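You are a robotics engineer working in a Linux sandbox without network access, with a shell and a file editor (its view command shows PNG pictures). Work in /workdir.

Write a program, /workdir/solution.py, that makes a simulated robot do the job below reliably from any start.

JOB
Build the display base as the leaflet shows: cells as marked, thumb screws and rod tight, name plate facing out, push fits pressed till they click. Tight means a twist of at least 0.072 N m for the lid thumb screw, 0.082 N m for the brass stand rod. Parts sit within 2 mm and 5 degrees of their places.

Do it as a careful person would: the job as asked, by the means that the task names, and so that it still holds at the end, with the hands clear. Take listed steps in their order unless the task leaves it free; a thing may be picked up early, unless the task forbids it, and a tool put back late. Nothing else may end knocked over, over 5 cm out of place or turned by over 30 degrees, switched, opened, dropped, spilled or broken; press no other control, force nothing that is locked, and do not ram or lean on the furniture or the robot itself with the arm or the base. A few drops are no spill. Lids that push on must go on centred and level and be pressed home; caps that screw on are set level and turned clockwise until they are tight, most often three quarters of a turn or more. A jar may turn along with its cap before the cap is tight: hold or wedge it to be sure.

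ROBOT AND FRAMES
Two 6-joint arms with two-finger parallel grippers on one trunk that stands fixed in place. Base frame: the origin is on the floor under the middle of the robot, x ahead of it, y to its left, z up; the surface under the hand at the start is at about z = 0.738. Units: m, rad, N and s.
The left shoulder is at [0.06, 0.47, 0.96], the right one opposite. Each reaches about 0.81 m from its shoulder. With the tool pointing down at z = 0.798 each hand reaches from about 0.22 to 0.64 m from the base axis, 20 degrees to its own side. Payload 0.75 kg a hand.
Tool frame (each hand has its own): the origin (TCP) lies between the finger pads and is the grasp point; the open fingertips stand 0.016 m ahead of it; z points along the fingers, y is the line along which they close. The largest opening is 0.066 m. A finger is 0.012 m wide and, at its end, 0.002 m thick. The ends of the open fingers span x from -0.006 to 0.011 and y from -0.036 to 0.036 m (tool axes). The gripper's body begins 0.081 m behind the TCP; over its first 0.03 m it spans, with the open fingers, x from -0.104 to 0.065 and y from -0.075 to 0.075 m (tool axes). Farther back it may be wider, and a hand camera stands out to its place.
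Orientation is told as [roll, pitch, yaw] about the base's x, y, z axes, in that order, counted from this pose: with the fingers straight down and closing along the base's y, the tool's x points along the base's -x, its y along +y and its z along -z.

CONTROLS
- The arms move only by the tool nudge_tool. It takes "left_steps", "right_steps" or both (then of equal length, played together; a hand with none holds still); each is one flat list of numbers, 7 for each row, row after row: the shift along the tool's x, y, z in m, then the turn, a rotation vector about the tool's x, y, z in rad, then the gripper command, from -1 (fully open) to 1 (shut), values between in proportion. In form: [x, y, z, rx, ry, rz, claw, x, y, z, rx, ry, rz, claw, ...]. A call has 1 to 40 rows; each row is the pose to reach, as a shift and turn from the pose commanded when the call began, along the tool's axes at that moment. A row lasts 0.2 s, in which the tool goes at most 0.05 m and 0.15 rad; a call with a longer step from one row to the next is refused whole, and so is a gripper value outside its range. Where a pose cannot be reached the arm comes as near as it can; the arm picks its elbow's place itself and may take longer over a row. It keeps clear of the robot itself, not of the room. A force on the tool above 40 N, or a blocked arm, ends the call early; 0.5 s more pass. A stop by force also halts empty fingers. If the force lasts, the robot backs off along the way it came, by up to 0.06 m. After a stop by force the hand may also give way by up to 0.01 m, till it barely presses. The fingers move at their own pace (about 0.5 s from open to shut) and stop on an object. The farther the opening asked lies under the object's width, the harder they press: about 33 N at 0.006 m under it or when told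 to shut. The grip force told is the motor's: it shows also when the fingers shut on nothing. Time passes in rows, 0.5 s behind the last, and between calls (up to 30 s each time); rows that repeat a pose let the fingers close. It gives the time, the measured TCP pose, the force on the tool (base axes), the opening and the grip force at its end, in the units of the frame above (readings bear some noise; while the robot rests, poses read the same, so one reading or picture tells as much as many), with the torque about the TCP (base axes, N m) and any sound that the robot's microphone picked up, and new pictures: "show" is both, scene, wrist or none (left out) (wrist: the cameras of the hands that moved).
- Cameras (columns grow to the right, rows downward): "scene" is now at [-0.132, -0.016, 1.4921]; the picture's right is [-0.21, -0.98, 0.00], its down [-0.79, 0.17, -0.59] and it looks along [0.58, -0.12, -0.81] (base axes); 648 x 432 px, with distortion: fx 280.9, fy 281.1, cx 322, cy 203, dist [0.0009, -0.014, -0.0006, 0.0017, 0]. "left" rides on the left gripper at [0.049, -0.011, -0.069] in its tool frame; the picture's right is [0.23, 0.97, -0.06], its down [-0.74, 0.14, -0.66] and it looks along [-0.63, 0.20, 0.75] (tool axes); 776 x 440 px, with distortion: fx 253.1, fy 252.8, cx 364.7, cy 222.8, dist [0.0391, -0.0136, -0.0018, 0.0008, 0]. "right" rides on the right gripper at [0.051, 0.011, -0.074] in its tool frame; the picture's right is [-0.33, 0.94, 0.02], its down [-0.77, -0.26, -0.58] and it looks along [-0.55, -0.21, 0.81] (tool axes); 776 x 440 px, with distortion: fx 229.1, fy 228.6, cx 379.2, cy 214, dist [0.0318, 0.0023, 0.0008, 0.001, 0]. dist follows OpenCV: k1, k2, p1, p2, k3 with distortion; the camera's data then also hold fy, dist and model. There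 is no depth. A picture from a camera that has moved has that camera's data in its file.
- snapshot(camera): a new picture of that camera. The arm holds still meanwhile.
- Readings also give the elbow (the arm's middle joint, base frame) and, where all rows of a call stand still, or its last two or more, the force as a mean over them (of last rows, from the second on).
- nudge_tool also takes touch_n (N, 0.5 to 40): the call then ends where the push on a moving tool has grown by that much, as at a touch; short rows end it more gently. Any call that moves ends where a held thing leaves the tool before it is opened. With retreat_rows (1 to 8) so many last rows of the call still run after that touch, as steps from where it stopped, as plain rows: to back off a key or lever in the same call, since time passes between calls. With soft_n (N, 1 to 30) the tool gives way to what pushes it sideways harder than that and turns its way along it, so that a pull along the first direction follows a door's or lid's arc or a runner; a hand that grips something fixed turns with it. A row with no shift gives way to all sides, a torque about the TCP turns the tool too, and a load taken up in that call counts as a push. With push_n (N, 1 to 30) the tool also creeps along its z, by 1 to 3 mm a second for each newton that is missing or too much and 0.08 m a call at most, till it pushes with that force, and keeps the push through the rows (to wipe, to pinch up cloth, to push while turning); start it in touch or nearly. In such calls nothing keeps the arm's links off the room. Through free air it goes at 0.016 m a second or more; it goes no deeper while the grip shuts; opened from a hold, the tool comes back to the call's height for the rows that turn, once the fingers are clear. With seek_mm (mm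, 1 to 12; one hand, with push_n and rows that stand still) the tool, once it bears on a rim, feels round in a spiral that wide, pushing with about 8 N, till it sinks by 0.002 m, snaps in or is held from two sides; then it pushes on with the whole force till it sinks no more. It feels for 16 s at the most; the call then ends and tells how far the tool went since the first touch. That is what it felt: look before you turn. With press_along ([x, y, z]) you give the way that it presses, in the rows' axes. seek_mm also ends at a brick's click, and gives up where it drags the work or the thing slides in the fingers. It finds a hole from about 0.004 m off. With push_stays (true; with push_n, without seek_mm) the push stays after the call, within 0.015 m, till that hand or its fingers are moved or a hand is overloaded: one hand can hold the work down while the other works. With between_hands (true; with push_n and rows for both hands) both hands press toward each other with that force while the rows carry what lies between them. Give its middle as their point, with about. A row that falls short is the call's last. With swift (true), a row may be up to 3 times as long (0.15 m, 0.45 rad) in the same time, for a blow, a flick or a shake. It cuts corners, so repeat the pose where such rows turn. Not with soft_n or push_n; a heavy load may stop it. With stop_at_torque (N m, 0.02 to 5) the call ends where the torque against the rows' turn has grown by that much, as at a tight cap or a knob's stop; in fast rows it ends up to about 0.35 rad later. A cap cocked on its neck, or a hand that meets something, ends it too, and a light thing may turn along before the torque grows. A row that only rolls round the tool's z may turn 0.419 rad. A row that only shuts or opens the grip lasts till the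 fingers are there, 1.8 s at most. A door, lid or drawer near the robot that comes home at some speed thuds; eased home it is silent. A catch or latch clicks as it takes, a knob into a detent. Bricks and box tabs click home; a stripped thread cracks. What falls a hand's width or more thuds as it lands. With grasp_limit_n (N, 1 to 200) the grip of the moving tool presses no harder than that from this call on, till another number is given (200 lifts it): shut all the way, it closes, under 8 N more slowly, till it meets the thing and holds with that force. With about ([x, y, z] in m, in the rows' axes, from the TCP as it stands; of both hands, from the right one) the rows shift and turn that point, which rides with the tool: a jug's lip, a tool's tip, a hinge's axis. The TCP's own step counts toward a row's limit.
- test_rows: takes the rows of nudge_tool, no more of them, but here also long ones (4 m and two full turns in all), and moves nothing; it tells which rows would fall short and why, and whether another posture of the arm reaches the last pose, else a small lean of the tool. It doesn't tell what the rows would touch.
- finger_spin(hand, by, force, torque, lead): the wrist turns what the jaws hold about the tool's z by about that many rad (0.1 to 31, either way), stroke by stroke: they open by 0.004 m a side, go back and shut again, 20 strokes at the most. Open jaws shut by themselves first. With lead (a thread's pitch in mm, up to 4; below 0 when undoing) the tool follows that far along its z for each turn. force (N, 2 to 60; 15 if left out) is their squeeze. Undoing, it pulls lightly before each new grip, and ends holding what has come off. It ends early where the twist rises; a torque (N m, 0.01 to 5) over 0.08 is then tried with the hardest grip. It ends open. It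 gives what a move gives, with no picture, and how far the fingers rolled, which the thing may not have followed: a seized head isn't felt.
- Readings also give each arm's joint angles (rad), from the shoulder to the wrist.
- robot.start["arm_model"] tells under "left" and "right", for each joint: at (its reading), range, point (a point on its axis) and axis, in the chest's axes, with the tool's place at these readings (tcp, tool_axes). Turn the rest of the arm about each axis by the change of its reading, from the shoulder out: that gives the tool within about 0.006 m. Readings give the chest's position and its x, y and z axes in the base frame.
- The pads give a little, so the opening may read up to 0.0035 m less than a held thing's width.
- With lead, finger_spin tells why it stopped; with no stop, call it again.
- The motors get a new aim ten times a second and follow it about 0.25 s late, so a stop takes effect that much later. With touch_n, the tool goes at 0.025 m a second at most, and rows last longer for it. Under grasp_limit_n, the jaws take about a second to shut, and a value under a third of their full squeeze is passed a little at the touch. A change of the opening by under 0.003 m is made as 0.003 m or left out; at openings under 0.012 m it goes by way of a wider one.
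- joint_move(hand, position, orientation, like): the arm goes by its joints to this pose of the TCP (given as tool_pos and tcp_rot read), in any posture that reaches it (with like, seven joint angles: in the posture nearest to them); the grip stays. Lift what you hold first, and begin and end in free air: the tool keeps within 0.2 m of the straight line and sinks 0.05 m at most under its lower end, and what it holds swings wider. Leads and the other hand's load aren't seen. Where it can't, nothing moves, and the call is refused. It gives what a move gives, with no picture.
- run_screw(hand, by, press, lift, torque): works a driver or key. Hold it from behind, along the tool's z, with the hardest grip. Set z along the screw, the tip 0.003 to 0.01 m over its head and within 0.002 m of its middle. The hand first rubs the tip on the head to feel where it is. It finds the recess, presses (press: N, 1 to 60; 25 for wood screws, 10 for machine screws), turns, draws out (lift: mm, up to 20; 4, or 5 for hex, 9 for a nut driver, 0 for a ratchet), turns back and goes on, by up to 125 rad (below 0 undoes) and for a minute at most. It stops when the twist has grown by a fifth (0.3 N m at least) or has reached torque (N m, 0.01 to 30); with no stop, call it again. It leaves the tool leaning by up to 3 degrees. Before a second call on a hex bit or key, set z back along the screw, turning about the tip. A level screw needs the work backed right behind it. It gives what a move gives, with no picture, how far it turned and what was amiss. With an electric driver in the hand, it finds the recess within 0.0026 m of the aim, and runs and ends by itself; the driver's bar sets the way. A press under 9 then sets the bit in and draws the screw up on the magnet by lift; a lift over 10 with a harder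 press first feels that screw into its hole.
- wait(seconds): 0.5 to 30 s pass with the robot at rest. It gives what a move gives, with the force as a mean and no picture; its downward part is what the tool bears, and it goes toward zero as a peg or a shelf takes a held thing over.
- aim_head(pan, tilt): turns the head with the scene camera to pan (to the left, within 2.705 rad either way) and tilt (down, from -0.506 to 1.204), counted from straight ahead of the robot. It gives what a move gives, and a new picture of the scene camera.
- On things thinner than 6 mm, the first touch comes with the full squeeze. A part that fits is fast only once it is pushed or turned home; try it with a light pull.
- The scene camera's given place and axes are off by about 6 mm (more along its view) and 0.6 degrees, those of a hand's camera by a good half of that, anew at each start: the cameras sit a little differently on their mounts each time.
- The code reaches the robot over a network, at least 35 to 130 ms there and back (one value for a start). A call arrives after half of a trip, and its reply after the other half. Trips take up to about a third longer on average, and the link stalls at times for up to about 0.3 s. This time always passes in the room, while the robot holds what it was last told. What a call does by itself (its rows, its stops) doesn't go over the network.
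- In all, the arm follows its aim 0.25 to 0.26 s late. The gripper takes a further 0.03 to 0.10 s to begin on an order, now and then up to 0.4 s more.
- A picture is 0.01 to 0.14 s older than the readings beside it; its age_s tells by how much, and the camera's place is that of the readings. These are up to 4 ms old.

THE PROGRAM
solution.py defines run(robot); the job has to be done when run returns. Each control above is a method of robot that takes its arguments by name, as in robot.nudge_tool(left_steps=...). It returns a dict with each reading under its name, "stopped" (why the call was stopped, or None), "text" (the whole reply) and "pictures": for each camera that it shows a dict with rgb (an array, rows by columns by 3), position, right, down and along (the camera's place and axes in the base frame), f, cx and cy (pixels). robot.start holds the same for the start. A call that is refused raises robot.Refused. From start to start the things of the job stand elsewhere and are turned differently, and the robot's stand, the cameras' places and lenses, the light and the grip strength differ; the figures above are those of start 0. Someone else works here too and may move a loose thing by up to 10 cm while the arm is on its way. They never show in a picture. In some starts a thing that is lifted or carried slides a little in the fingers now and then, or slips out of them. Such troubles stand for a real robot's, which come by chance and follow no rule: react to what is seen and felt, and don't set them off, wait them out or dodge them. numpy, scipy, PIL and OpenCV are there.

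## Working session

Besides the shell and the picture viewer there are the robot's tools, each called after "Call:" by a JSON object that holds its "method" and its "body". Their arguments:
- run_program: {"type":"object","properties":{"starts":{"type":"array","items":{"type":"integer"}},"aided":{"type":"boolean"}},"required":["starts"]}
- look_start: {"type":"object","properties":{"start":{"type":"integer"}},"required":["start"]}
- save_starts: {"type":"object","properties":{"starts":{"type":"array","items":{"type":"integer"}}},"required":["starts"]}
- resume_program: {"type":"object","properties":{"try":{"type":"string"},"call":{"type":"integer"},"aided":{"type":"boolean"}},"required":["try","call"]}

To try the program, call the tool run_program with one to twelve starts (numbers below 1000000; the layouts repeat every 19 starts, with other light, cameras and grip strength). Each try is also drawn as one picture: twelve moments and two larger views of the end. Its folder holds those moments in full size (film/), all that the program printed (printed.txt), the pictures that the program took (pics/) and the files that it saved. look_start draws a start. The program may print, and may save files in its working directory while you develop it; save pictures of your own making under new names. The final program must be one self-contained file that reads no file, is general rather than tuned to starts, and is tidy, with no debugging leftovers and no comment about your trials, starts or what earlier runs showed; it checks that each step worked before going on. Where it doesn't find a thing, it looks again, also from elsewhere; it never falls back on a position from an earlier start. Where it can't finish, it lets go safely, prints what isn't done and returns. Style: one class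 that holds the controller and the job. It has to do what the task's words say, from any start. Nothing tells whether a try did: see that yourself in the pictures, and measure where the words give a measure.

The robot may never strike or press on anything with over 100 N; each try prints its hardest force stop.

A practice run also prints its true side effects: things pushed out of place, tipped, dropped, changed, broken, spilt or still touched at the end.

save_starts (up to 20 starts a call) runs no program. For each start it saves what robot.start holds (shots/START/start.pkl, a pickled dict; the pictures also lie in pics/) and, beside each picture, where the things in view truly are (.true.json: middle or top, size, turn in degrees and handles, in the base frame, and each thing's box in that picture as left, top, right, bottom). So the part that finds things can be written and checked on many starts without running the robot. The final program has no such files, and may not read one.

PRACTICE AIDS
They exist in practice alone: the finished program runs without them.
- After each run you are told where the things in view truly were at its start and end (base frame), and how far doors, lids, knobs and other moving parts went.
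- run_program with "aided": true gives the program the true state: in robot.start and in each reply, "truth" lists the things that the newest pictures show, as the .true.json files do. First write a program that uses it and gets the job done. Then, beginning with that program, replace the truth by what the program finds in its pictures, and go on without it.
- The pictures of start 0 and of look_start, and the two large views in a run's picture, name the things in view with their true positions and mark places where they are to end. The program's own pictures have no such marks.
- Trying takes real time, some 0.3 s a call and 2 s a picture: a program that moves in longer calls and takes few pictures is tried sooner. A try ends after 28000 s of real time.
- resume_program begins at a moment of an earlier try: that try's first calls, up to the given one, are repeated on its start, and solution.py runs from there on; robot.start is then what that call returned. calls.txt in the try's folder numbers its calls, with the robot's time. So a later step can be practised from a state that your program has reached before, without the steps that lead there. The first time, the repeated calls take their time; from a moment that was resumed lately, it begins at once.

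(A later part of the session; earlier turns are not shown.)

View /workdir/tmp/a.png

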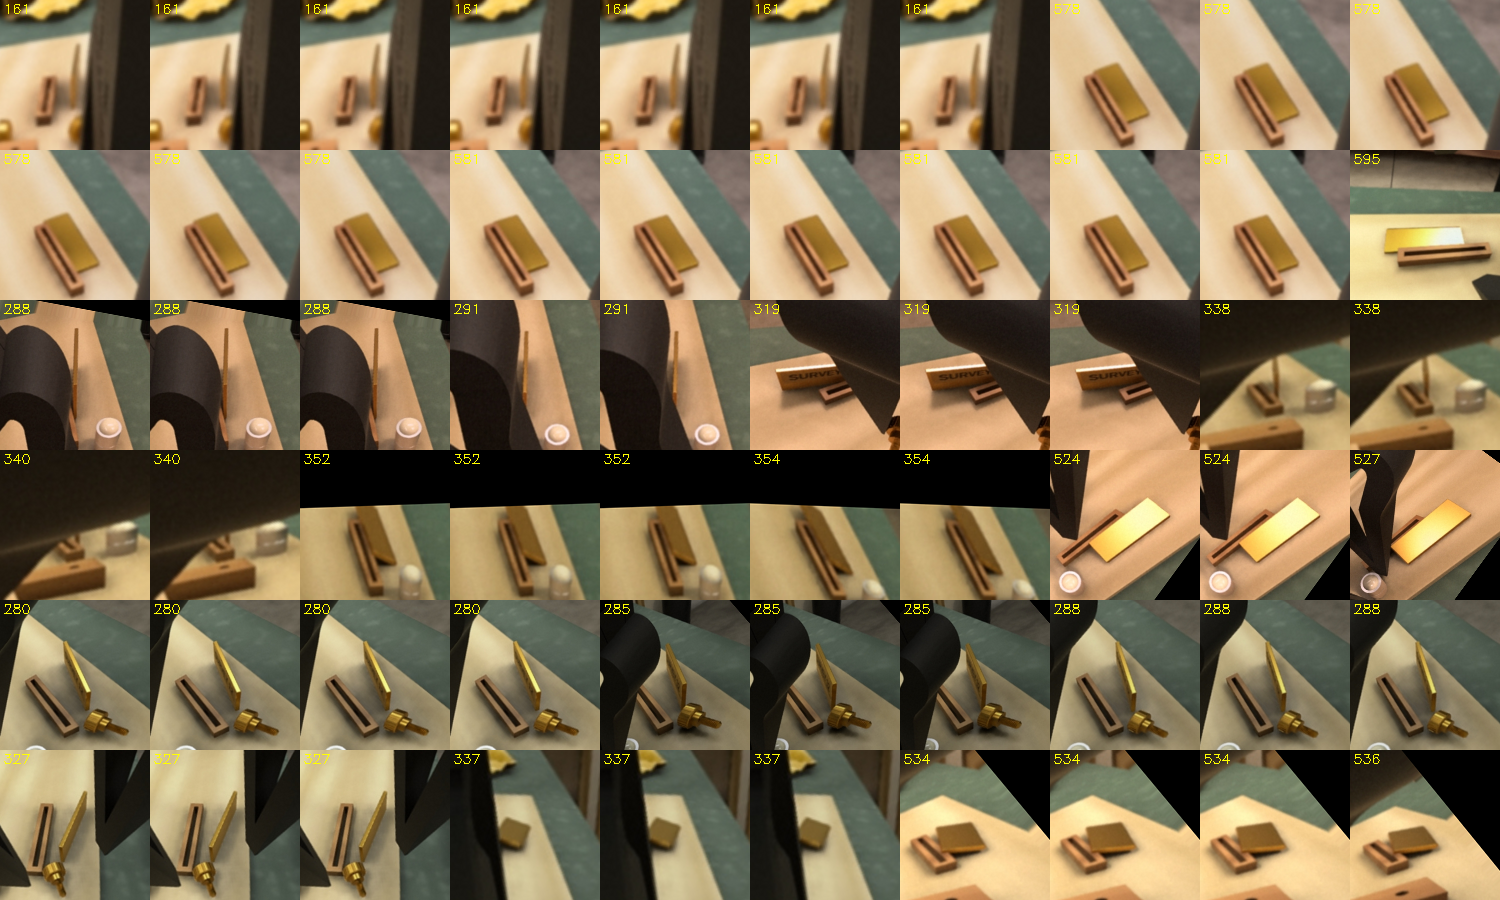

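```bash
cd /workdir && cat src/c_models.py; sed -n 1,94p src/d_vision.py
```

```text
# ---------------------------------------------------------------- the kit, in mm before its scale
# The kit's frame: origin under the box's middle, x to the right, y away from the robot, z up.

BAYS = (-28, 0, 28)
TABLE_LEVEL = -9
RACK_HOLES = ((150, -106.3), (150, -58.1))
ROD_STAND = (-345.1, 48.8)
PLATE_STAND = (245, -120)


def finger_shapes(side):
    """One finger in the tool's axes, with the inner edge of its tip at y = 0."""
    cuts = [(15.2, -0.9, 8.5, 0, 2), (-40.8, -22.3, 21.2, 5.6, 22), (-54, -27, 30, 7, 27), (-86, -21, 25, 10, 27)]
    shapes = []
    for front, back in zip(cuts, cuts[1:]):
        shape = block("finger", (0, 1), (0, 1), (0, 1), sharp=not shapes)
        shape.corners = np.array([(cut[1 + i], side * cut[3 + j], cut[0])
                                  for i in (0, 1) for j in (0, 1) for cut in (back, front)], float)
        shapes.append(shape)
    return shapes


FINGERS = {side: solid(finger_shapes(side), 1) for side in (-1, 1)}
HAND_BODY = solid([block("finger", (-24, 24), (-75, 75), (-100, -73)), block("finger", (38, 70), (-40, 40), (-100, -64)),
                   block("finger", (-104, 45), (-30, 30), (-140, -92)), block("finger", (-35, 35), (-35, 35), (-230, -100))], 1)
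TIP = np.array([3.8, 0, 16.2]) * MM


def fingers_at(T, width):
    return [(model, T @ pose(p=(0, side * width / 2, 0))) for side, model in FINGERS.items()]


def hand_at(T, width):
    """All of a hand that can touch; the pads stand a millimetre beyond the fingers that are seen."""
    return fingers_at(T @ pose(p=MM * UP), width) + [(HAND_BODY, T)]


def slotted(stuff, x, y, length, width, zs):
    """A block with a slot for the name plate."""
    return [block("black", span(x, 63), span(y, 3.8), paint(zs[1])),
            *(block(stuff, span(x, length), (y + k * 1.9, y + k * width / 2), zs) for k in (-1, 1)),
            *(block(stuff, (x + k * 31.5, x + k * length / 2), span(y, 3.8), zs) for k in (-1, 1))]


def box_shapes():
    shapes = [block("pine", (-95, 95), (-60, 60), (0, 8), sharp=False),
              block("brass", (-7, 7), (-7, 7), (8, 29)), drum("black", 0, 0, 3, paint(29)),
              block("holder", (-71, -13), (-42, 42), (8, 12))]
    for k in (-1, 1):
        shapes += [block("pine", (-95, 95), (55 * k, 60 * k), (0, 34)),
                   block("pine", (90 * k, 95 * k), (-55, 55), (0, 34)),
                   block("pine", (74 * k, 90 * k), (-8, 8), (8, 29)), drum("black", 82 * k, 0, 2.45, paint(29)),
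                   block("pine", (80 * k, 90 * k), (45, 55), (8, 29)),
                   block("pine", (80 * k, 90 * k), (-55, -45), (8, 29)),
                   drum("white", 41 - 19 * k, 32 * k, 3, (8, 14)),
                   drum("grey", 41 + 19 * k, 32 * k, 4.5, (8, 14)),
                   drum("grey", 41 + 19 * k, 32 * k, 2, (14, 20), sharp=False)]
    for y in BAYS:
        shapes += [block("unknown", (-16.2, -13.2), span(y, 12), (12, 20.7)),
                   block("unknown", (-70.8, -67.8), span(y, 12), (12, 20.7)),
                   block("holder", (-45, -39), span(y - 8.7, 2.4), (12, 17), sharp=False),
                   block("holder", (-45, -39), span(y + 8.7, 2.4), (12, 17), sharp=False)]
    return shapes


def mat_shapes():
    shapes = [block("mat", (-400, 400), (-170, 130), (TABLE_LEVEL, 0)),
              block("table", (-600, 600), (-220, 400), (-60, TABLE_LEVEL), sharp=False),
              block("beech", (138, 162), (-120.3, -44.1), (0, 14)),
              *slotted("beech", *PLATE_STAND, 72, 12, (0, 8.3)),
              block("beech", span(ROD_STAND[0], 30), span(ROD_STAND[1], 30), (0, 26.7))]
    shapes += [drum("black", x, y, 2.65, paint(14)) for x, y in RACK_HOLES]
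    shapes += [block("beech", (-210, -181.3), span(y + k * 7.2, 3.8), (0, 2.4)) for y in (-23.3, -69.2, -115) for k in (-1, 1)]
    shapes += [block("beech", (-320.4, -280.6), span(y, 6), (0, 8)) for y in (-102, -48.3)]
    return shapes


PART_SHAPES = {
    "cell": [drum("blue", 0, 0, 6.93, (-24.5, 9.8)), drum("copper", 0, 0, 6.93, (9.8, 23.6)),
             drum("steel", 0, 0, 2.5, (23.8, 25), sharp=False)],
    "board": [block("green", (-26, 26), (-38, 38), (0, 2)),
              drum("unknown", -19, -32, 2.3, paint(2)), drum("unknown", 19, 32, 2.1, paint(2)),
              block("steel", (-3.9, 13.9), (-24.9, -7.1), (2, 12)), drum("steel", 5, -16, 2.6, (12, 32)),
              block("black", (-15, 9), (12, 24), (2, 3.3)), block("brass", (-10, 4), (17, 19), (3.3, 8.9)),
              block("black", (14, 22), (-2, 8), (2, 3.4)), drum("black", -17, -10, 2.9, (2, 8.6))],
    "flasher": [block("red", (-13, 13), (-7, 7), (0, 9.9)), block("black", (-6, 6), (-3, 3), (9.9, 10.6))],
    "lid": [block("walnut", (-89.6, 89.6), (-54.6, 54.6), (0, 5)),
            drum("brass", 0, 0, 12.9, (5, 17.9)), drum("black", 0, 0, 3.1, paint(17.9)),
            drum("black", -52, 32, 3.6, (5, 13)), drum("black", 52, 32, 3.6, (5, 13)),
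            drum("unknown", -82, 0, 2.5, paint(5)), drum("unknown", 82, 0, 2.5, paint(5)),
            drum("unknown", 46, -16, 4, paint(5)),
            *slotted("walnut", -37, -40, 70, 10, (5, 13))],
    "screw": [drum("brass", 0, 0, 2.4, (0, 12)), drum("brass", 0, 0, 5, (12, 16)), drum("brass", 0, 0, 8, (16, 23.5)),
              drum("brass", 0, 0, 7, (23.5, 24))],
    "lamp": [drum("chrome", 0, 0, 9, (0, 17), sharp=False), drum("steel", 0, 0, 9, paint(17)),
             drum("white", 0, 0, 6.6, (17, 18), sharp=False), drum("white", 0, 0, 4.5, (18, 20), sharp=False)],
    "cap": [drum("black", 0, 0, 10, (0, 14)), drum("grey", 0, 0, 7.1, (14, 15.2))],
    "plate": [block("brass", (-31, 31), (-1.5, 1.5), (0, 24))],
    "rod": [drum("brass", 0, 0, 2.5, (0, 24.6)), drum("brass", 0, 0, 5.9, (24.6, 124.5)),
            drum("brass", 0, 0, 3.6, (124.5, 133.6))],
    "mount": [drum("grey", 0, 0, 10.3, (0, 16)), drum("grey", 0, 0, 16, (16, 19)), drum("brass", 0, 0, 2.9, (19, 26.5))],
}
COUNTS = {**dict.fromkeys(PART_SHAPES, 1), "cell": 3, "screw": 2, "lamp": 2}
# By which colours a loose part is first noticed, and at which heights they show.
MAIN_COLOURS = {"lid": (["walnut"], (5, 12)), "board": (["green"], (3, 11)), "mount": (["grey"], (12, 19)),
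                "rod": (["brass"], (6, 50, 80)), "cell": (["blue", "copper"], (7, 14)), "flasher": (["red"], (6, 13)),
                "cap": (["black", "grey"], (5, 13)), "lamp": (["white"], (10, 17, 22)), "screw": (["brass"], (8, 15)),
                "plate": (["brass"], (3, 10, 18))}
# Parts whose outline hardly tells which way they lie.
STUBBY = ("lamp", "cap", "mount")
# In how many turns about its z axis a part looks and fits the same.
ROUND = 24
SYMMETRY = {**dict.fromkeys(PART_SHAPES, ROUND), "board": 1, "flasher": 2, "lid": 1, "plate": 1}
# Where a part is gripped: the point, the closing directions about z (degrees), its width, how far the tips pass it.
GRIPS = {
    "cell": [((0, 0, z), (0,), 14, (4.5, 3)) for z in (-11, 11, 0)],
    "board": [((5, -16, 7), (0, 90, 180, 270), 17.8, (3.5, 2, 0.5))],
    "flasher": [((0, 0, 5), (0,), 14, (3.5, 2, 0.5)), ((0, 0, 5), (90,), 26, (3.5, 2, 0.5))],
    "lid": [((0, 0, 11.5), range(0, 360, 15), 25.8, (5, 3, 1.5))],
    "screw": [((0, 0, 20), (0,), 15.8, (5, 3.5))],
    "lamp": [((0, 0, 10), (0,), 18, (6, 3.5))],
    "cap": [((0, 0, 8), (0,), 20, (5, 3))],
    "plate": [((x, 0, 18), (0, 180), 3, (6.5, 4)) for x in (0, -14, 14)],
    "rod": [((0, 0, z), (0,), 11.8, (9, 3.5)) for z in (50, 65, 85, 110)],
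    "mount": [((0, 0, 17.5), (0,), 32, (6, 3.5))],
}
# Further grips, only good for getting a part out of a cramped place; numbers at the end roll the grip about x (degrees).
SPARE_GRIPS = {
    "cell": [((0, 0, z), (0,), 14, (3, 1.5)) for z in (-5, 5, -17, 17, -22, 21)],
    "board": [((5, -16, 22), range(0, 360, 30), 5.2, (6, 2))],
    "flasher": [((x, 0, 6), (0,), 14, (3, 1, -0.5)) for x in (0, -6, 6, -11, 11)],
    "screw": [((0, 0, z), (0,), width, (3, 1.5)) for z, width in ((17, 15.8), (23, 15.8), (4, 4.6))],
    "lamp": [((0, 0, 13), (0,), 18, (3, 1))],
    "cap": [((0, 0, 11), (0,), 20, (3, 1))],
    "plate": [*(((x, 0, 12), (0, 180), 24, (-2.5,), 90, -90) for x in (0, -14, 14)),
              *(((x, 0, 18), (0, 180), 3, (4, 0)) for x in (-26, 26)), ((0, 0, 12), (90, 270), 62, (-2.5, -3.5, -4.5))],
    "rod": [((0, 0, z), (0,), 11.8, (4, 2)) for z in (45, 70)],
    "mount": [((0, 0, 23), (0,), 5.8, (3, 1.5)), ((0, 0, 7), (0,), 20.6, (4, 2))],
}
# Where the fingertips press a part home, in the same form.
PRESSES = {
    "cell": [((-6.9, 0, 0), (0,), 4, (0,))],
    "board": [((5, -16, 32), range(0, 360, 30), 0, (0,))],
    "flasher": [((0, 0, 10.6), range(0, 180, 30), 0, (0,))],
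    "lamp": [((0, 0, 17), (0,), 13.5, (0,))],
    "cap": [((0, 0, 15.2), (0,), 4, (0,))],
    "mount": [((0, 0, 19), (0,), 12, (0,))],
}
# Between which pitches of the hand (degrees) its camera hardly sees where a part's tip is, and how much that weighs.
BLIND_PITCHES = {"screw": (0, 65, 1.5), "rod": (5, 180, 0.8)}
# At which heights a threaded part can be turned, its width there and the most turns that it may take.
THREADS = {"screw": Record(heights=(21.5,), width=15.8, turns=9), "rod": Record(heights=(108, 85, 62), width=11.8, turns=14)}
# How a part goes in: how far above its place it first touches, below which heights it may be pressed and has found its way,
# and how hard it is pressed while it is still held (N).
FITS = {kind: Record(rim=rim * MM, started=started * MM, inside=inside * MM, force=force) for kind, rim, started, inside, force in (
    ("cell", 8.7, 7.6, 6.5, 9), ("board", 6, 7.6, 3.5, 27), ("flasher", 5.5, 6.5, 2, 27), ("lid", 16.5, 6.5, 2, 6),
    ("screw", 12.3, 9, 9, 0), ("lamp", 7.9, 7.6, 6.3, 11), ("cap", 10, 7.6, 7, 13), ("plate", 7.7, 3.3, 2.5, 11),
    ("rod", 24, 14, 14, 0), ("mount", 8.8, 7.6, 6.3, 15))}
# How a close fit is dragged in: the height at which its lower edge touches, how far it leans (degrees),
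# from where to where it is dragged, and in which of its own directions that can be done.
DRAGS = {kind: Record(level=level * MM, lean=lean * DEG, start=start * MM, end=end * MM, ways=unit(np.array(ways)))
         for kind, level, lean, start, end, ways in (
    ("lid", 8.3, 2, -1.5, 5, ((3, 5), (-3, 5), (3, -5), (-3, -5))),
    ("screw", 12.5, 8, -2.5, 1, ((-1, 0), (1, 0), (-1, 0), (0, 1), (0, -1))),
    ("plate", 10.2, 4, -2, 3, ((1, 0), (-1, 0))),
    ("rod", 24.6, 8, -2.5, 1, ((1, 0), (0, 1), (1, 0), (0, -1), (-1, 0))))}
# The leaflet's steps: the part, what it goes on and its place there.
STEPS = [Record(kind=kind, support=support, place=place) for kind, support, place in (
    *(("cell", "box", pose(ry(math.pi / 2), (-42, y, 19))) for y in BAYS),
    ("board", "box", pose(p=(41, 0, 14))),
    ("flasher", "board", pose(p=(-3, 18, 3.3))),
    ("lid", "box", pose(p=(0, 0, 29))),
    *(("screw", "lid", pose(p=(x, 0, -7.5))) for x in (82, -82)),
    *(("lamp", "lid", pose(p=(x, 32, 5))) for x in (-52, 52)),
    ("cap", "board", pose(p=(5, -16, 22))),
    ("plate", "lid", pose(p=(-37, -40, 5))),
    ("rod", "lid", pose(p=(0, 0, -6.7))),
    ("mount", "rod", pose(p=(0, 0, 124.5))))]
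# The places on the mat that keep a tippy part upright.
STANDS = {"rod": Record(support="mat", place=pose(p=(*ROD_STAND, 2.4))), "plate": Record(support="mat", place=pose(p=(*PLATE_STAND, 0.3)))}
# The turns that lay a part on the faces on which it may be found, the usual one first, and on which it can be put down.
UPRIGHT, ON_SIDE, ON_HEAD = np.eye(3), ry(math.pi / 2), ry(math.pi)
FACES = {"cell": [ON_SIDE], "board": [UPRIGHT], "lid": [UPRIGHT], "rod": [UPRIGHT, ON_SIDE],
         "flasher": [UPRIGHT, rx(math.pi / 2), ON_HEAD], "plate": [UPRIGHT, rx(-math.pi / 2), rx(math.pi / 2)],
         "screw": [ON_SIDE, ry(70 * DEG), ON_HEAD, UPRIGHT], "lamp": [UPRIGHT, ON_SIDE],
         "cap": [UPRIGHT, ON_SIDE, ON_HEAD], "mount": [UPRIGHT, ry(70 * DEG), ry(150 * DEG)]}
RESTS = {**FACES, "screw": FACES["screw"][1:3], "rod": [ON_SIDE]}


def rest_poses(kind, model, face, turns):
    """The poses of a part that rests on one face on the level 0, with its middle over the origin."""
    upright = abs(face[2, 2]) > 0.99
    T = pose(face, -face @ model.middle)
    T = shifted(T, -apply(T, model.frame)[:, 2].min() * UP)
    return [pose(rz(2 * math.pi * k / turns)) @ T for k in range(max(turns // SYMMETRY[kind], 1) if upright else turns)]


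# ---------------------------------------------------------------- fitting models to pictures

def make_view(picture):
    """A picture freed of its distortion, with its lens, the camera's pose and the things that cover part of it."""
    K = np.array([[picture["f"], 0, picture["cx"]], [0, picture.get("fy", picture["f"]), picture["cy"]], [0, 0, 1]])
    rgb = np.asarray(picture["rgb"], np.float32)
    rows, columns = rgb.shape[:2]
    u, v = cv2.initUndistortRectifyMap(K, np.array(picture.get("dist", np.zeros(5)), float), None, K,
                                       (columns, rows), cv2.CV_32FC1)
    valid = (u > 2) & (u < columns - 3) & (v > 2) & (v < rows - 3)
    valid[[0, 1, -2, -1]] = valid[:, [0, 1, -2, -1]] = False
    axes = Rotation.from_matrix(np.c_[picture["right"], picture["down"], picture["along"]]).as_matrix()
    rgb = cv2.GaussianBlur(cv2.remap(rgb, u, v, cv2.INTER_LINEAR, borderMode=cv2.BORDER_REPLICATE), (0, 0), 0.6)
    return Record(rgb=rgb, log=np.log(rgb + 12), valid=valid, f=np.diag(K)[:2], centre=K[:2, 2],
                  pose=pose(axes, picture["position"]), cover=[])


def project(view, points):
    seen = apply(inv(view.pose), points)
    return seen[..., :2] / np.maximum(seen[..., 2:], 1e-4) * view.f + view.centre


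def rays_through(view, pixels):
    flat = (np.asarray(pixels, float) - view.centre) / view.f
    return unit(np.concatenate([flat, np.ones_like(flat[..., :1])], -1)) @ view.pose[:3, :3].T


def at_pixels(image, pixels):
    rows, columns = image.shape[:2]
    index = (np.clip(pixels[..., 1] + 0.5, 0, rows - 1).astype(np.int32) * columns
             + np.clip(pixels[..., 0] + 0.5, 0, columns - 1).astype(np.int32))
    return image.reshape(rows * columns, *image.shape[2:]).take(index, axis=0)


def between_pixels(image, pixels):
    return cv2.remap(image, pixels.astype(np.float32), None, cv2.INTER_LINEAR, borderMode=cv2.BORDER_REPLICATE)


def subset(record, chosen):
    return Record(**{name: value[chosen] for name, value in vars(record).items()})


def visible_edges(view, things, others=(), spacing=5.0):
    """Points on those edges of the things that the camera should see, with the change of colour across each."""
    eye, pixel = view.pose[:3, 3], 1 / view.f[0]
    parts = []
    for number, (model, T) in enumerate(things):
        points, tangents, shapes = outline(model, apply(inv(T), eye), spacing * pixel)
        parts.append((apply(T, points), tangents @ T[:3, :3].T, shapes, np.full(len(shapes), number)))
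    e = Record(**dict(zip(("point", "tangent", "shape", "thing"), map(np.concatenate, zip(*parts)))))
    e.pixel = project(view, e.point)
    e = subset(e, at_pixels(view.valid, e.pixel))
    ray, far = unit(e.point - eye), norm(e.point - eye)
    side = unit(np.cross(e.tangent, ray))
    along = unit(project(view, e.point + 1e-5 * e.tangent) - e.pixel)
    e.normal = along[:, ::-1] * (1, -1)
    gain = ((project(view, e.point + side * (far * pixel)[:, None]) - e.pixel) * e.normal).sum(1)
    offsets = np.array([-1.8, -0.25, 0.25, 1.8])[:, None, None] * side * (pixel / (gain + 1e-9))[:, None]
    hits = cast([*things, *others, *view.cover], eye, unit(ray + offsets).reshape(-1, 3))
    depth, stuff, face, thing, shape = (a.reshape(4, -1) for a in hits)
    slack = 0.3 * MM + 1.5 * far * pixel
    own = (thing == e.thing) & ((abs(depth - far) < slack) | (shape == e.shape))
    free = depth > far - np.array([8, 1, 1, 8])[:, None] * slack
    differs = (stuff[1] != stuff[2]) | (face[1] != face[2]) | (abs(depth[1] - depth[2]) > 3 * MM + 2 * slack)
    shown = own[1:3].any(0) & free[1:3].any(0) & (free | own).all(0) & differs
    e.alone = (stuff[0] == stuff[1]) & (stuff[2] == stuff[3]) & (face[0] == face[1]) & (face[2] == face[3])
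    e.stuff = stuff[1:3].T
    change = TINTS[stuff[2]] - TINTS[stuff[1]]
    lying = np.array([abs(T[2, 1]) > 0.7 and model.blocks > 0 for model, T in things])[e.thing]
    mirrors = (VARIETY[stuff, 0] >= 0.5) | ((stuff == STUFF["brass"]) & ((face == 5) | lying))
    known = ~mirrors[1:3].any(0) & (norm(change) > 0.75)
    e.change = unit(change) * known[:, None]
    masked = (stuff[1] == stuff[2]) & (stuff[0] != stuff[3])
    thin = (stuff[1] != stuff[2]) & (stuff[0] == stuff[3])
    return subset(e, shown & ~masked & ~thin)


def edge_strength(difference, change):
    """How much (0 to 1) steps in log colour look like the edges expected; change is zero where any step will do."""
    signed = np.einsum("...k,...k->...", difference, change)
    square = np.where(change.any(-1), np.maximum(signed, 0) ** 2 * 0.25,
                      np.einsum("...k,...k->...", difference, difference))
    return square / (square + np.float32(0.012))


def pixel_flow(view, points, pivot):
    """How the pixels of points move with a shift, and with a turn and a swelling about pivot: n by 2 by 7."""
    seen = apply(inv(view.pose), points)
    axes = view.pose[:3, :3].T
    shift = (axes[:2] - (seen[:, :2] / seen[:, 2:])[..., None] * axes[2]) * (view.f / seen[:, 2:])[..., None]
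    return np.concatenate([shift, np.cross((points - pivot)[:, None], shift), shift @ (points - pivot)[..., None]], -1)


def rough_step(seen):
```

View /workdir/runs/047_start129/film.png

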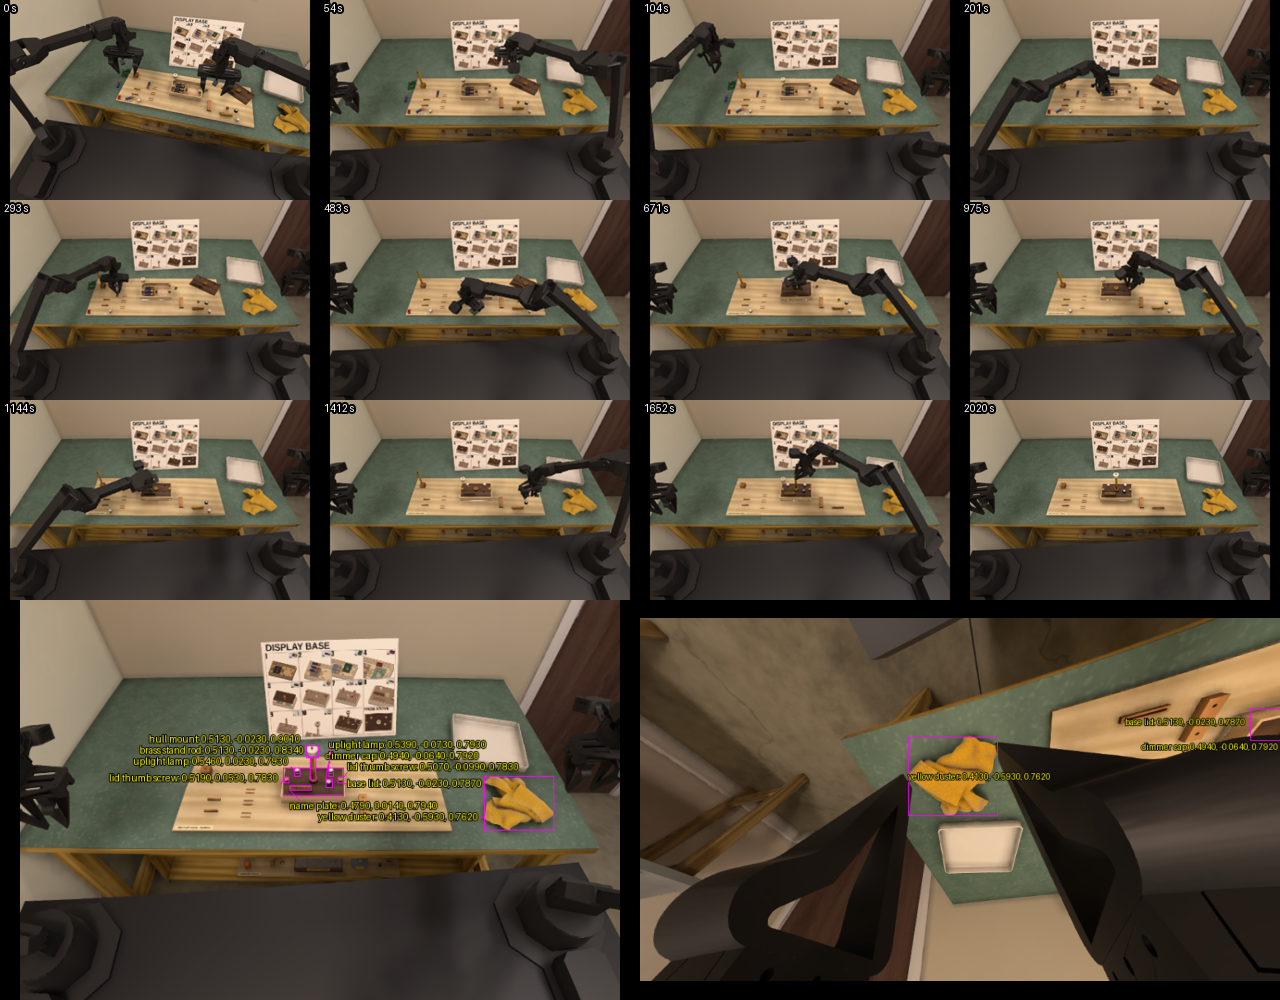

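Call:
{"method": "run_program", "body": {"starts": [123,124,126,127,128,130,131,132], "aided": true}}

```text
start 123: the program ran to its end; ended at 1471 s after 708 calls; force stops 0; side effects: none; picture: runs/048_start123/film.png
truly, at the start (base frame, m): base lid middle [0.446, -0.296, 0.751], turned -67.0 degrees; name plate middle [0.3, -0.259, 0.754], turned 91.0 degrees; battery cell middle [0.443, 0.238, 0.749], turned 176.0 degrees; battery cell middle [0.395, 0.339, 0.749], turned 23.0 degrees; battery cell middle [0.348, 0.125, 0.75], turned -104.0 degrees; dimmer board middle [0.359, 0.264, 0.764], turned -116.0 degrees; flasher module middle [0.258, 0.204, 0.748], turned 8.0 degrees; lid thumb screw middle [0.383, -0.362, 0.75], turned 125.0 degrees; lid thumb screw middle [0.261, -0.232, 0.75], turned 1.0 degrees; dimmer cap middle [0.548, 0.348, 0.742], turned 62.0 degrees; uplight lamp middle [0.442, -0.184, 0.753], turned -153.0 degrees; uplight lamp middle [0.403, -0.188, 0.753], turned -166.0 degrees; brass stand rod middle [0.444, 0.293, 0.807], turned -89.0 degrees; hull mount middle [0.518, 0.105, 0.756], turned -173.0 degrees; display base box middle [0.406, -0.029, 0.759], turned -89.0 degrees; display base board middle [0.387, -0.029, 0.751], turned -89.0 degrees
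truly, at the end (base frame, m): base lid middle [0.404, -0.031, 0.778], turned -90.0 degrees; name plate middle [0.366, 0.003, 0.786], turned -90.0 degrees; lid thumb screw middle [0.404, -0.107, 0.775], turned -177.0 degrees; lid thumb screw middle [0.404, 0.046, 0.775], turned 128.0 degrees; dimmer cap middle [0.389, -0.073, 0.783], turned 17.0 degrees; uplight lamp middle [0.433, -0.079, 0.785], turned -149.0 degrees; uplight lamp middle [0.433, 0.018, 0.784], turned 157.0 degrees; brass stand rod middle [0.404, -0.03, 0.826], turned 128.0 degrees; hull mount middle [0.404, -0.03, 0.892], turned 164.0 degrees; yellow duster middle [0.358, -0.609, 0.753], its own corners [[0.435, -0.543, 0.736], [0.454, -0.653, 0.736], [0.341, -0.568, 0.775], [0.299, -0.5, 0.736]], 23% lying open
calls 708 real 2257 wall 2087 cpu 141 failed [] undone [] setbacks 0

start 124: the program ran to its end; ended at 1634 s after 766 calls; force stops 0; side effects: none; picture: runs/048_start124/film.png
truly, at the start (base frame, m): base lid middle [0.48, -0.356, 0.758], turned -129.0 degrees; name plate middle [0.362, -0.378, 0.761], turned 93.0 degrees; battery cell middle [0.342, 0.21, 0.756], turned 47.0 degrees; battery cell middle [0.397, 0.226, 0.756], turned -91.0 degrees; battery cell middle [0.415, 0.069, 0.756], turned 87.0 degrees; dimmer board middle [0.501, 0.078, 0.764], turned 80.0 degrees; flasher module middle [0.51, 0.136, 0.754], turned 162.0 degrees; lid thumb screw middle [0.498, -0.471, 0.757], turned 90.0 degrees; lid thumb screw middle [0.336, -0.371, 0.757], turned 153.0 degrees; dimmer cap middle [0.458, 0.161, 0.756], turned -27.0 degrees; uplight lamp middle [0.342, -0.276, 0.759], turned 173.0 degrees; uplight lamp middle [0.388, -0.487, 0.759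], turned 13.0 degrees; brass stand rod middle [0.505, 0.187, 0.814], turned -87.0 degrees; hull mount middle [0.618, -0.077, 0.754], turned 4.0 degrees; display base box middle [0.473, -0.137, 0.765], turned -87.0 degrees; display base board middle [0.454, -0.138, 0.758], turned -87.0 degrees
truly, at the end (base frame, m): base lid middle [0.473, -0.14, 0.785], turned -86.0 degrees; name plate middle [0.434, -0.107, 0.792], turned -86.0 degrees; lid thumb screw middle [0.469, -0.063, 0.781], turned 106.0 degrees; lid thumb screw middle [0.478, -0.216, 0.781], turned 135.0 degrees; dimmer cap middle [0.461, -0.184, 0.79], turned -5.0 degrees; uplight lamp middle [0.5, -0.089, 0.792], turned -179.0 degrees; uplight lamp middle [0.506, -0.186, 0.792], turned 45.0 degrees; brass stand rod middle [0.473, -0.14, 0.833], turned 27.0 degrees; hull mount middle [0.473, -0.14, 0.899], turned 14.0 degrees; yellow duster middle [0.437, -0.719, 0.76], its own corners [[0.513, -0.651, 0.742], [0.534, -0.761, 0.742], [0.42, -0.678, 0.781], [0.377, -0.611, 0.742]], 23% lying open
calls 766 real 2292 wall 2068 cpu 183 failed [] undone [] setbacks 1

start 126: the program ran to its end; ended at 1668 s after 851 calls; force stops 0; side effects: none; picture: runs/048_start126/film.png
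truly, at the start (base frame, m): base lid middle [0.513, -0.306, 0.762], turned -82.0 degrees; name plate middle [0.357, -0.319, 0.765], turned 78.0 degrees; battery cell middle [0.538, 0.272, 0.76], turned -41.0 degrees; battery cell middle [0.419, 0.283, 0.76], turned 168.0 degrees; battery cell middle [0.476, 0.268, 0.76], turned 69.0 degrees; dimmer board middle [0.387, 0.156, 0.774], turned -27.0 degrees; flasher module middle [0.396, 0.057, 0.759], turned -80.0 degrees; lid thumb screw middle [0.311, -0.248, 0.761], turned 82.0 degrees; lid thumb screw middle [0.391, -0.414, 0.761], turned -67.0 degrees; dimmer cap middle [0.312, -0.328, 0.761], turned 117.0 degrees; uplight lamp middle [0.349, -0.264, 0.764], turned -82.0 degrees; uplight lamp middle [0.514, 0.213, 0.764], turned 12.0 degrees; brass stand rod middle [0.532, 0.237, 0.82], turned 17.0 degrees; hull mount middle [0.573, -0.19, 0.767], turned 97.0 degrees; display base box middle [0.468, -0.091, 0.77], turned -93.0 degrees; display base board middle [0.449, -0.09, 0.762], turned -93.0 degrees
truly, at the end (base frame, m): base lid middle [0.459, -0.096, 0.79], turned -88.0 degrees; name plate middle [0.42, -0.062, 0.798], turned -88.0 degrees; lid thumb screw middle [0.457, -0.018, 0.786], turned -116.0 degrees; lid thumb screw middle [0.462, -0.175, 0.786], turned -37.0 degrees; dimmer cap middle [0.446, -0.141, 0.795], turned 116.0 degrees; uplight lamp middle [0.488, -0.046, 0.797], turned -103.0 degrees; uplight lamp middle [0.491, -0.145, 0.796], turned -108.0 degrees; brass stand rod middle [0.46, -0.096, 0.839], turned -33.0 degrees; hull mount middle [0.46, -0.096, 0.908], turned -13.0 degrees; yellow duster middle [0.377, -0.667, 0.764], its own corners [[0.458, -0.606, 0.746], [0.469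, -0.717, 0.746], [0.363, -0.624, 0.785], [0.326, -0.553, 0.747]], 23% lying open
calls 851 real 2529 wall 2357 cpu 135 failed [] undone [] setbacks 0

start 127: the program ran to its end; ended at 1507 s after 697 calls; force stops 0; side effects: none; picture: runs/048_start127/film.png
truly, at the start (base frame, m): base lid middle [0.52, -0.252, 0.765], turned 83.0 degrees; name plate middle [0.349, -0.269, 0.768], turned 93.0 degrees; battery cell middle [0.311, 0.127, 0.763], turned -106.0 degrees; battery cell middle [0.486, 0.183, 0.763], turned 44.0 degrees; battery cell middle [0.297, 0.233, 0.763], turned 105.0 degrees; dimmer board middle [0.482, 0.366, 0.772], turned -117.0 degrees; flasher module middle [0.374, 0.306, 0.762], turned -157.0 degrees; lid thumb screw middle [0.366, -0.369, 0.764], turned 5.0 degrees; lid thumb screw middle [0.382, -0.224, 0.764], turned -20.0 degrees; dimmer cap middle [0.327, -0.143, 0.764], turned 140.0 degrees; uplight lamp middle [0.326, -0.317, 0.767], turned -111.0 degrees; uplight lamp middle [0.44, 0.11, 0.767], turned -120.0 degrees; brass stand rod middle [0.482, 0.309, 0.823], turned -87.0 degrees; hull mount middle [0.597, 0.03, 0.761], turned -54.0 degrees; display base box middle [0.452, -0.026, 0.773], turned -87.0 degrees; display base board middle [0.433, -0.027, 0.765], turned -87.0 degrees
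truly, at the end (base frame, m): base lid middle [0.44, -0.029, 0.793], turned -86.0 degrees; name plate middle [0.398, 0.004, 0.801], turned -86.0 degrees; lid thumb screw middle [0.446, -0.108, 0.789], turned -80.0 degrees; lid thumb screw middle [0.434, 0.05, 0.789], turned -35.0 degrees; dimmer cap middle [0.428, -0.074, 0.799], turned 143.0 degrees; uplight lamp middle [0.474, -0.077, 0.8], turned -170.0 degrees; uplight lamp middle [0.467, 0.023, 0.8], turned -129.0 degrees; brass stand rod middle [0.44, -0.029, 0.843], turned -158.0 degrees; hull mount middle [0.44, -0.029, 0.912], turned -76.0 degrees; yellow duster middle [0.42, -0.608, 0.767], its own corners [[0.495, -0.539, 0.749], [0.517, -0.649, 0.749], [0.402, -0.568, 0.788], [0.359, -0.501, 0.749]], 23% lying open
calls 697 real 2213 wall 2062 cpu 117 failed [] undone [] setbacks 1

start 128: the program ran to its end; ended at 1834 s after 850 calls; force stops 0; side effects: none; picture: runs/048_start128/film.png
truly, at the start (base frame, m): base lid middle [0.513, -0.302, 0.752], turned 77.0 degrees; name plate middle [0.384, -0.322, 0.755], turned 77.0 degrees; battery cell middle [0.319, 0.164, 0.75], turned -66.0 degrees; battery cell middle [0.45, 0.06, 0.752], turned -60.0 degrees; battery cell middle [0.33, 0.031, 0.75], turned 163.0 degrees; dimmer board middle [0.365, 0.236, 0.759], turned 109.0 degrees; flasher module middle [0.414, 0.274, 0.748], turned -61.0 degrees; lid thumb screw middle [0.432, -0.409, 0.751], turned -80.0 degrees; lid thumb screw middle [0.325, -0.365, 0.751], turned 58.0 degrees; dimmer cap middle [0.344, -0.291, 0.751], turned 126.0 degrees; uplight lamp middle [0.411, -0.268, 0.753], turned -16.0 degrees; uplight lamp middle [0.472, 0.103, 0.753], turned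 -53.0 degrees; brass stand rod middle [0.534, 0.22, 0.809], turned 8.0 degrees; hull mount middle [0.61, 0.062, 0.748], turned -32.0 degrees; display base box middle [0.469, -0.099, 0.76], turned -90.0 degrees; display base board middle [0.45, -0.1, 0.752], turned -90.0 degrees
truly, at the end (base frame, m): base lid middle [0.458, -0.104, 0.779], turned -86.0 degrees; name plate middle [0.418, -0.071, 0.787], turned -86.0 degrees; lid thumb screw middle [0.463, -0.181, 0.776], turned 1.0 degrees; lid thumb screw middle [0.453, -0.026, 0.776], turned 175.0 degrees; dimmer cap middle [0.446, -0.148, 0.785], turned -175.0 degrees; uplight lamp middle [0.485, -0.052, 0.786], turned -44.0 degrees; uplight lamp middle [0.491, -0.151, 0.785], turned -37.0 degrees; brass stand rod middle [0.458, -0.104, 0.828], turned 145.0 degrees; hull mount middle [0.458, -0.104, 0.896], turned -72.0 degrees; yellow duster middle [0.41, -0.679, 0.754], its own corners [[0.488, -0.614, 0.736], [0.505, -0.725, 0.736], [0.394, -0.638, 0.775], [0.353, -0.569, 0.736]], 23% lying open
calls 850 real 2517 wall 2300 cpu 166 failed [] undone [] setbacks 2

start 130: the program ran to its end; ended at 1673 s after 793 calls; force stops 0; side effects: none; picture: runs/048_start130/film.png
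truly, at the start (base frame, m): base lid middle [0.545, -0.311, 0.756], turned -82.0 degrees; name plate middle [0.356, -0.321, 0.759], turned 86.0 degrees; battery cell middle [0.389, 0.297, 0.754], turned -159.0 degrees; battery cell middle [0.584, 0.294, 0.754], turned 71.0 degrees; battery cell middle [0.394, 0.099, 0.755], turned -40.0 degrees; dimmer board middle [0.517, 0.164, 0.763], turned -168.0 degrees; flasher module middle [0.489, 0.273, 0.752], turned -179.0 degrees; lid thumb screw middle [0.318, -0.103, 0.755], turned 141.0 degrees; lid thumb screw middle [0.423, -0.303, 0.755], turned 170.0 degrees; dimmer cap middle [0.525, 0.328, 0.746], turned 22.0 degrees; uplight lamp middle [0.422, -0.401, 0.757], turned -124.0 degrees; uplight lamp middle [0.34, -0.219, 0.757], turned 121.0 degrees; brass stand rod middle [0.527, 0.26, 0.815], turned -89.0 degrees; hull mount middle [0.626, 0.15, 0.751], turned 118.0 degrees; display base box middle [0.483, -0.08, 0.764], turned -89.0 degrees; display base board middle [0.463, -0.08, 0.756], turned -89.0 degrees
truly, at the end (base frame, m): base lid middle [0.477, -0.081, 0.784], turned -90.0 degrees; name plate middle [0.437, -0.045, 0.792], turned -90.0 degrees; lid thumb screw middle [0.477, 0.0, 0.78], turned 156.0 degrees; lid thumb screw middle [0.478, -0.161, 0.78], turned 20.0 degrees; dimmer cap middle [0.462, -0.126, 0.79], turned 76.0 degrees; uplight lamp middle [0.508, -0.132, 0.791], turned -102.0 degrees; uplight lamp middle [0.508, -0.03, 0.791], turned -173.0 degrees; brass stand rod middle [0.477, -0.08, 0.834], turned 19.0 degrees; hull mount middle [0.477, -0.08, 0.905], turned 61.0 degrees; yellow duster middle [0.428, -0.66, 0.757], its own corners [[0.506, -0.594, 0.739], [0.523,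 -0.705, 0.739], [0.412, -0.619, 0.778], [0.371, -0.551, 0.74]], 23% lying open
calls 793 real 2295 wall 2082 cpu 154 failed [] undone [] setbacks 0

start 131: the program ran to its end; ended at 1703 s after 823 calls; force stops 0; side effects: none; picture: runs/048_start131/film.png
truly, at the start (base frame, m): base lid middle [0.52, -0.345, 0.76], turned -86.0 degrees; name plate middle [0.363, -0.371, 0.763], turned 94.0 degrees; battery cell middle [0.432, 0.144, 0.758], turned -21.0 degrees; battery cell middle [0.405, 0.069, 0.761], turned -1.0 degrees; battery cell middle [0.291, 0.215, 0.758], turned -116.0 degrees; dimmer board middle [0.484, 0.274, 0.766], turned -114.0 degrees; flasher module middle [0.313, 0.104, 0.756], turned 38.0 degrees; lid thumb screw middle [0.393, -0.323, 0.759], turned 148.0 degrees; lid thumb screw middle [0.34, -0.312, 0.759], turned 109.0 degrees; dimmer cap middle [0.332, 0.224, 0.759], turned -164.0 degrees; uplight lamp middle [0.337, -0.352, 0.762], turned 22.0 degrees; uplight lamp middle [0.408, -0.384, 0.762], turned 159.0 degrees; brass stand rod middle [0.487, 0.213, 0.819], turned -86.0 degrees; hull mount middle [0.574, 0.011, 0.765], turned 120.0 degrees; display base box middle [0.462, -0.125, 0.768], turned -86.0 degrees; display base board middle [0.443, -0.127, 0.76], turned -86.0 degrees
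truly, at the end (base frame, m): base lid middle [0.457, -0.13, 0.788], turned -85.0 degrees; name plate middle [0.415, -0.097, 0.796], turned -85.0 degrees; lid thumb screw middle [0.464, -0.209, 0.785], turned -30.0 degrees; lid thumb screw middle [0.449, -0.05, 0.785], turned -158.0 degrees; dimmer cap middle [0.445, -0.175, 0.794], turned 145.0 degrees; uplight lamp middle [0.492, -0.177, 0.795], turned 56.0 degrees; uplight lamp middle [0.483, -0.077, 0.795], turned 88.0 degrees; brass stand rod middle [0.456, -0.129, 0.838], turned -80.0 degrees; hull mount middle [0.456, -0.129, 0.908], turned 135.0 degrees; yellow duster middle [0.44, -0.708, 0.762], its own corners [[0.514, -0.638, 0.744], [0.538, -0.747, 0.744], [0.421, -0.667, 0.783], [0.377, -0.601, 0.744]], 23% lying open
calls 823 real 2592 wall 2415 cpu 152 failed [] undone [] setbacks 1

start 132: the program ran to its end; ended at 1748 s after 837 calls; force stops 0; side effects: none; picture: runs/048_start132/film.png
truly, at the start (base frame, m): base lid middle [0.549, -0.299, 0.755], turned -81.0 degrees; name plate middle [0.373, -0.355, 0.758], turned 86.0 degrees; battery cell middle [0.308, 0.151, 0.753], turned -80.0 degrees; battery cell middle [0.302, 0.237, 0.753], turned 166.0 degrees; battery cell middle [0.465, 0.189, 0.753], turned -31.0 degrees; dimmer board middle [0.375, 0.248, 0.762], turned 33.0 degrees; flasher module middle [0.501, 0.287, 0.752], turned 166.0 degrees; lid thumb screw middle [0.342, -0.21, 0.754], turned 168.0 degrees; lid thumb screw middle [0.46, -0.365, 0.754], turned -32.0 degrees; dimmer cap middle [0.321, 0.032, 0.754], turned -21.0 degrees; uplight lamp middle [0.354, -0.295, 0.757], turned -162.0 degrees; uplight lamp middle [0.485, -0.402,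 0.757], turned -167.0 degrees; brass stand rod middle [0.479, 0.241, 0.812], turned -104.0 degrees; hull mount middle [0.516, 0.152, 0.76], turned -67.0 degrees; display base box middle [0.47, -0.087, 0.763], turned -83.0 degrees; display base board middle [0.451, -0.089, 0.755], turned -83.0 degrees
truly, at the end (base frame, m): base lid middle [0.458, -0.095, 0.783], turned -77.0 degrees; name plate middle [0.413, -0.07, 0.79], turned -77.0 degrees; lid thumb screw middle [0.44, -0.02, 0.779], turned -108.0 degrees; lid thumb screw middle [0.475, -0.17, 0.779], turned -75.0 degrees; dimmer cap middle [0.453, -0.141, 0.788], turned -44.0 degrees; uplight lamp middle [0.498, -0.136, 0.789], turned -140.0 degrees; uplight lamp middle [0.476, -0.041, 0.789], turned -140.0 degrees; brass stand rod middle [0.457, -0.095, 0.831], turned -77.0 degrees; hull mount middle [0.457, -0.095, 0.898], turned -47.0 degrees; yellow duster middle [0.474, -0.67, 0.757], its own corners [[0.545, -0.597, 0.739], [0.573, -0.705, 0.739], [0.453, -0.631, 0.778], [0.406, -0.567, 0.74]], 23% lying open
calls 837 real 2661 wall 2438 cpu 176 failed [] undone [] setbacks 1
```

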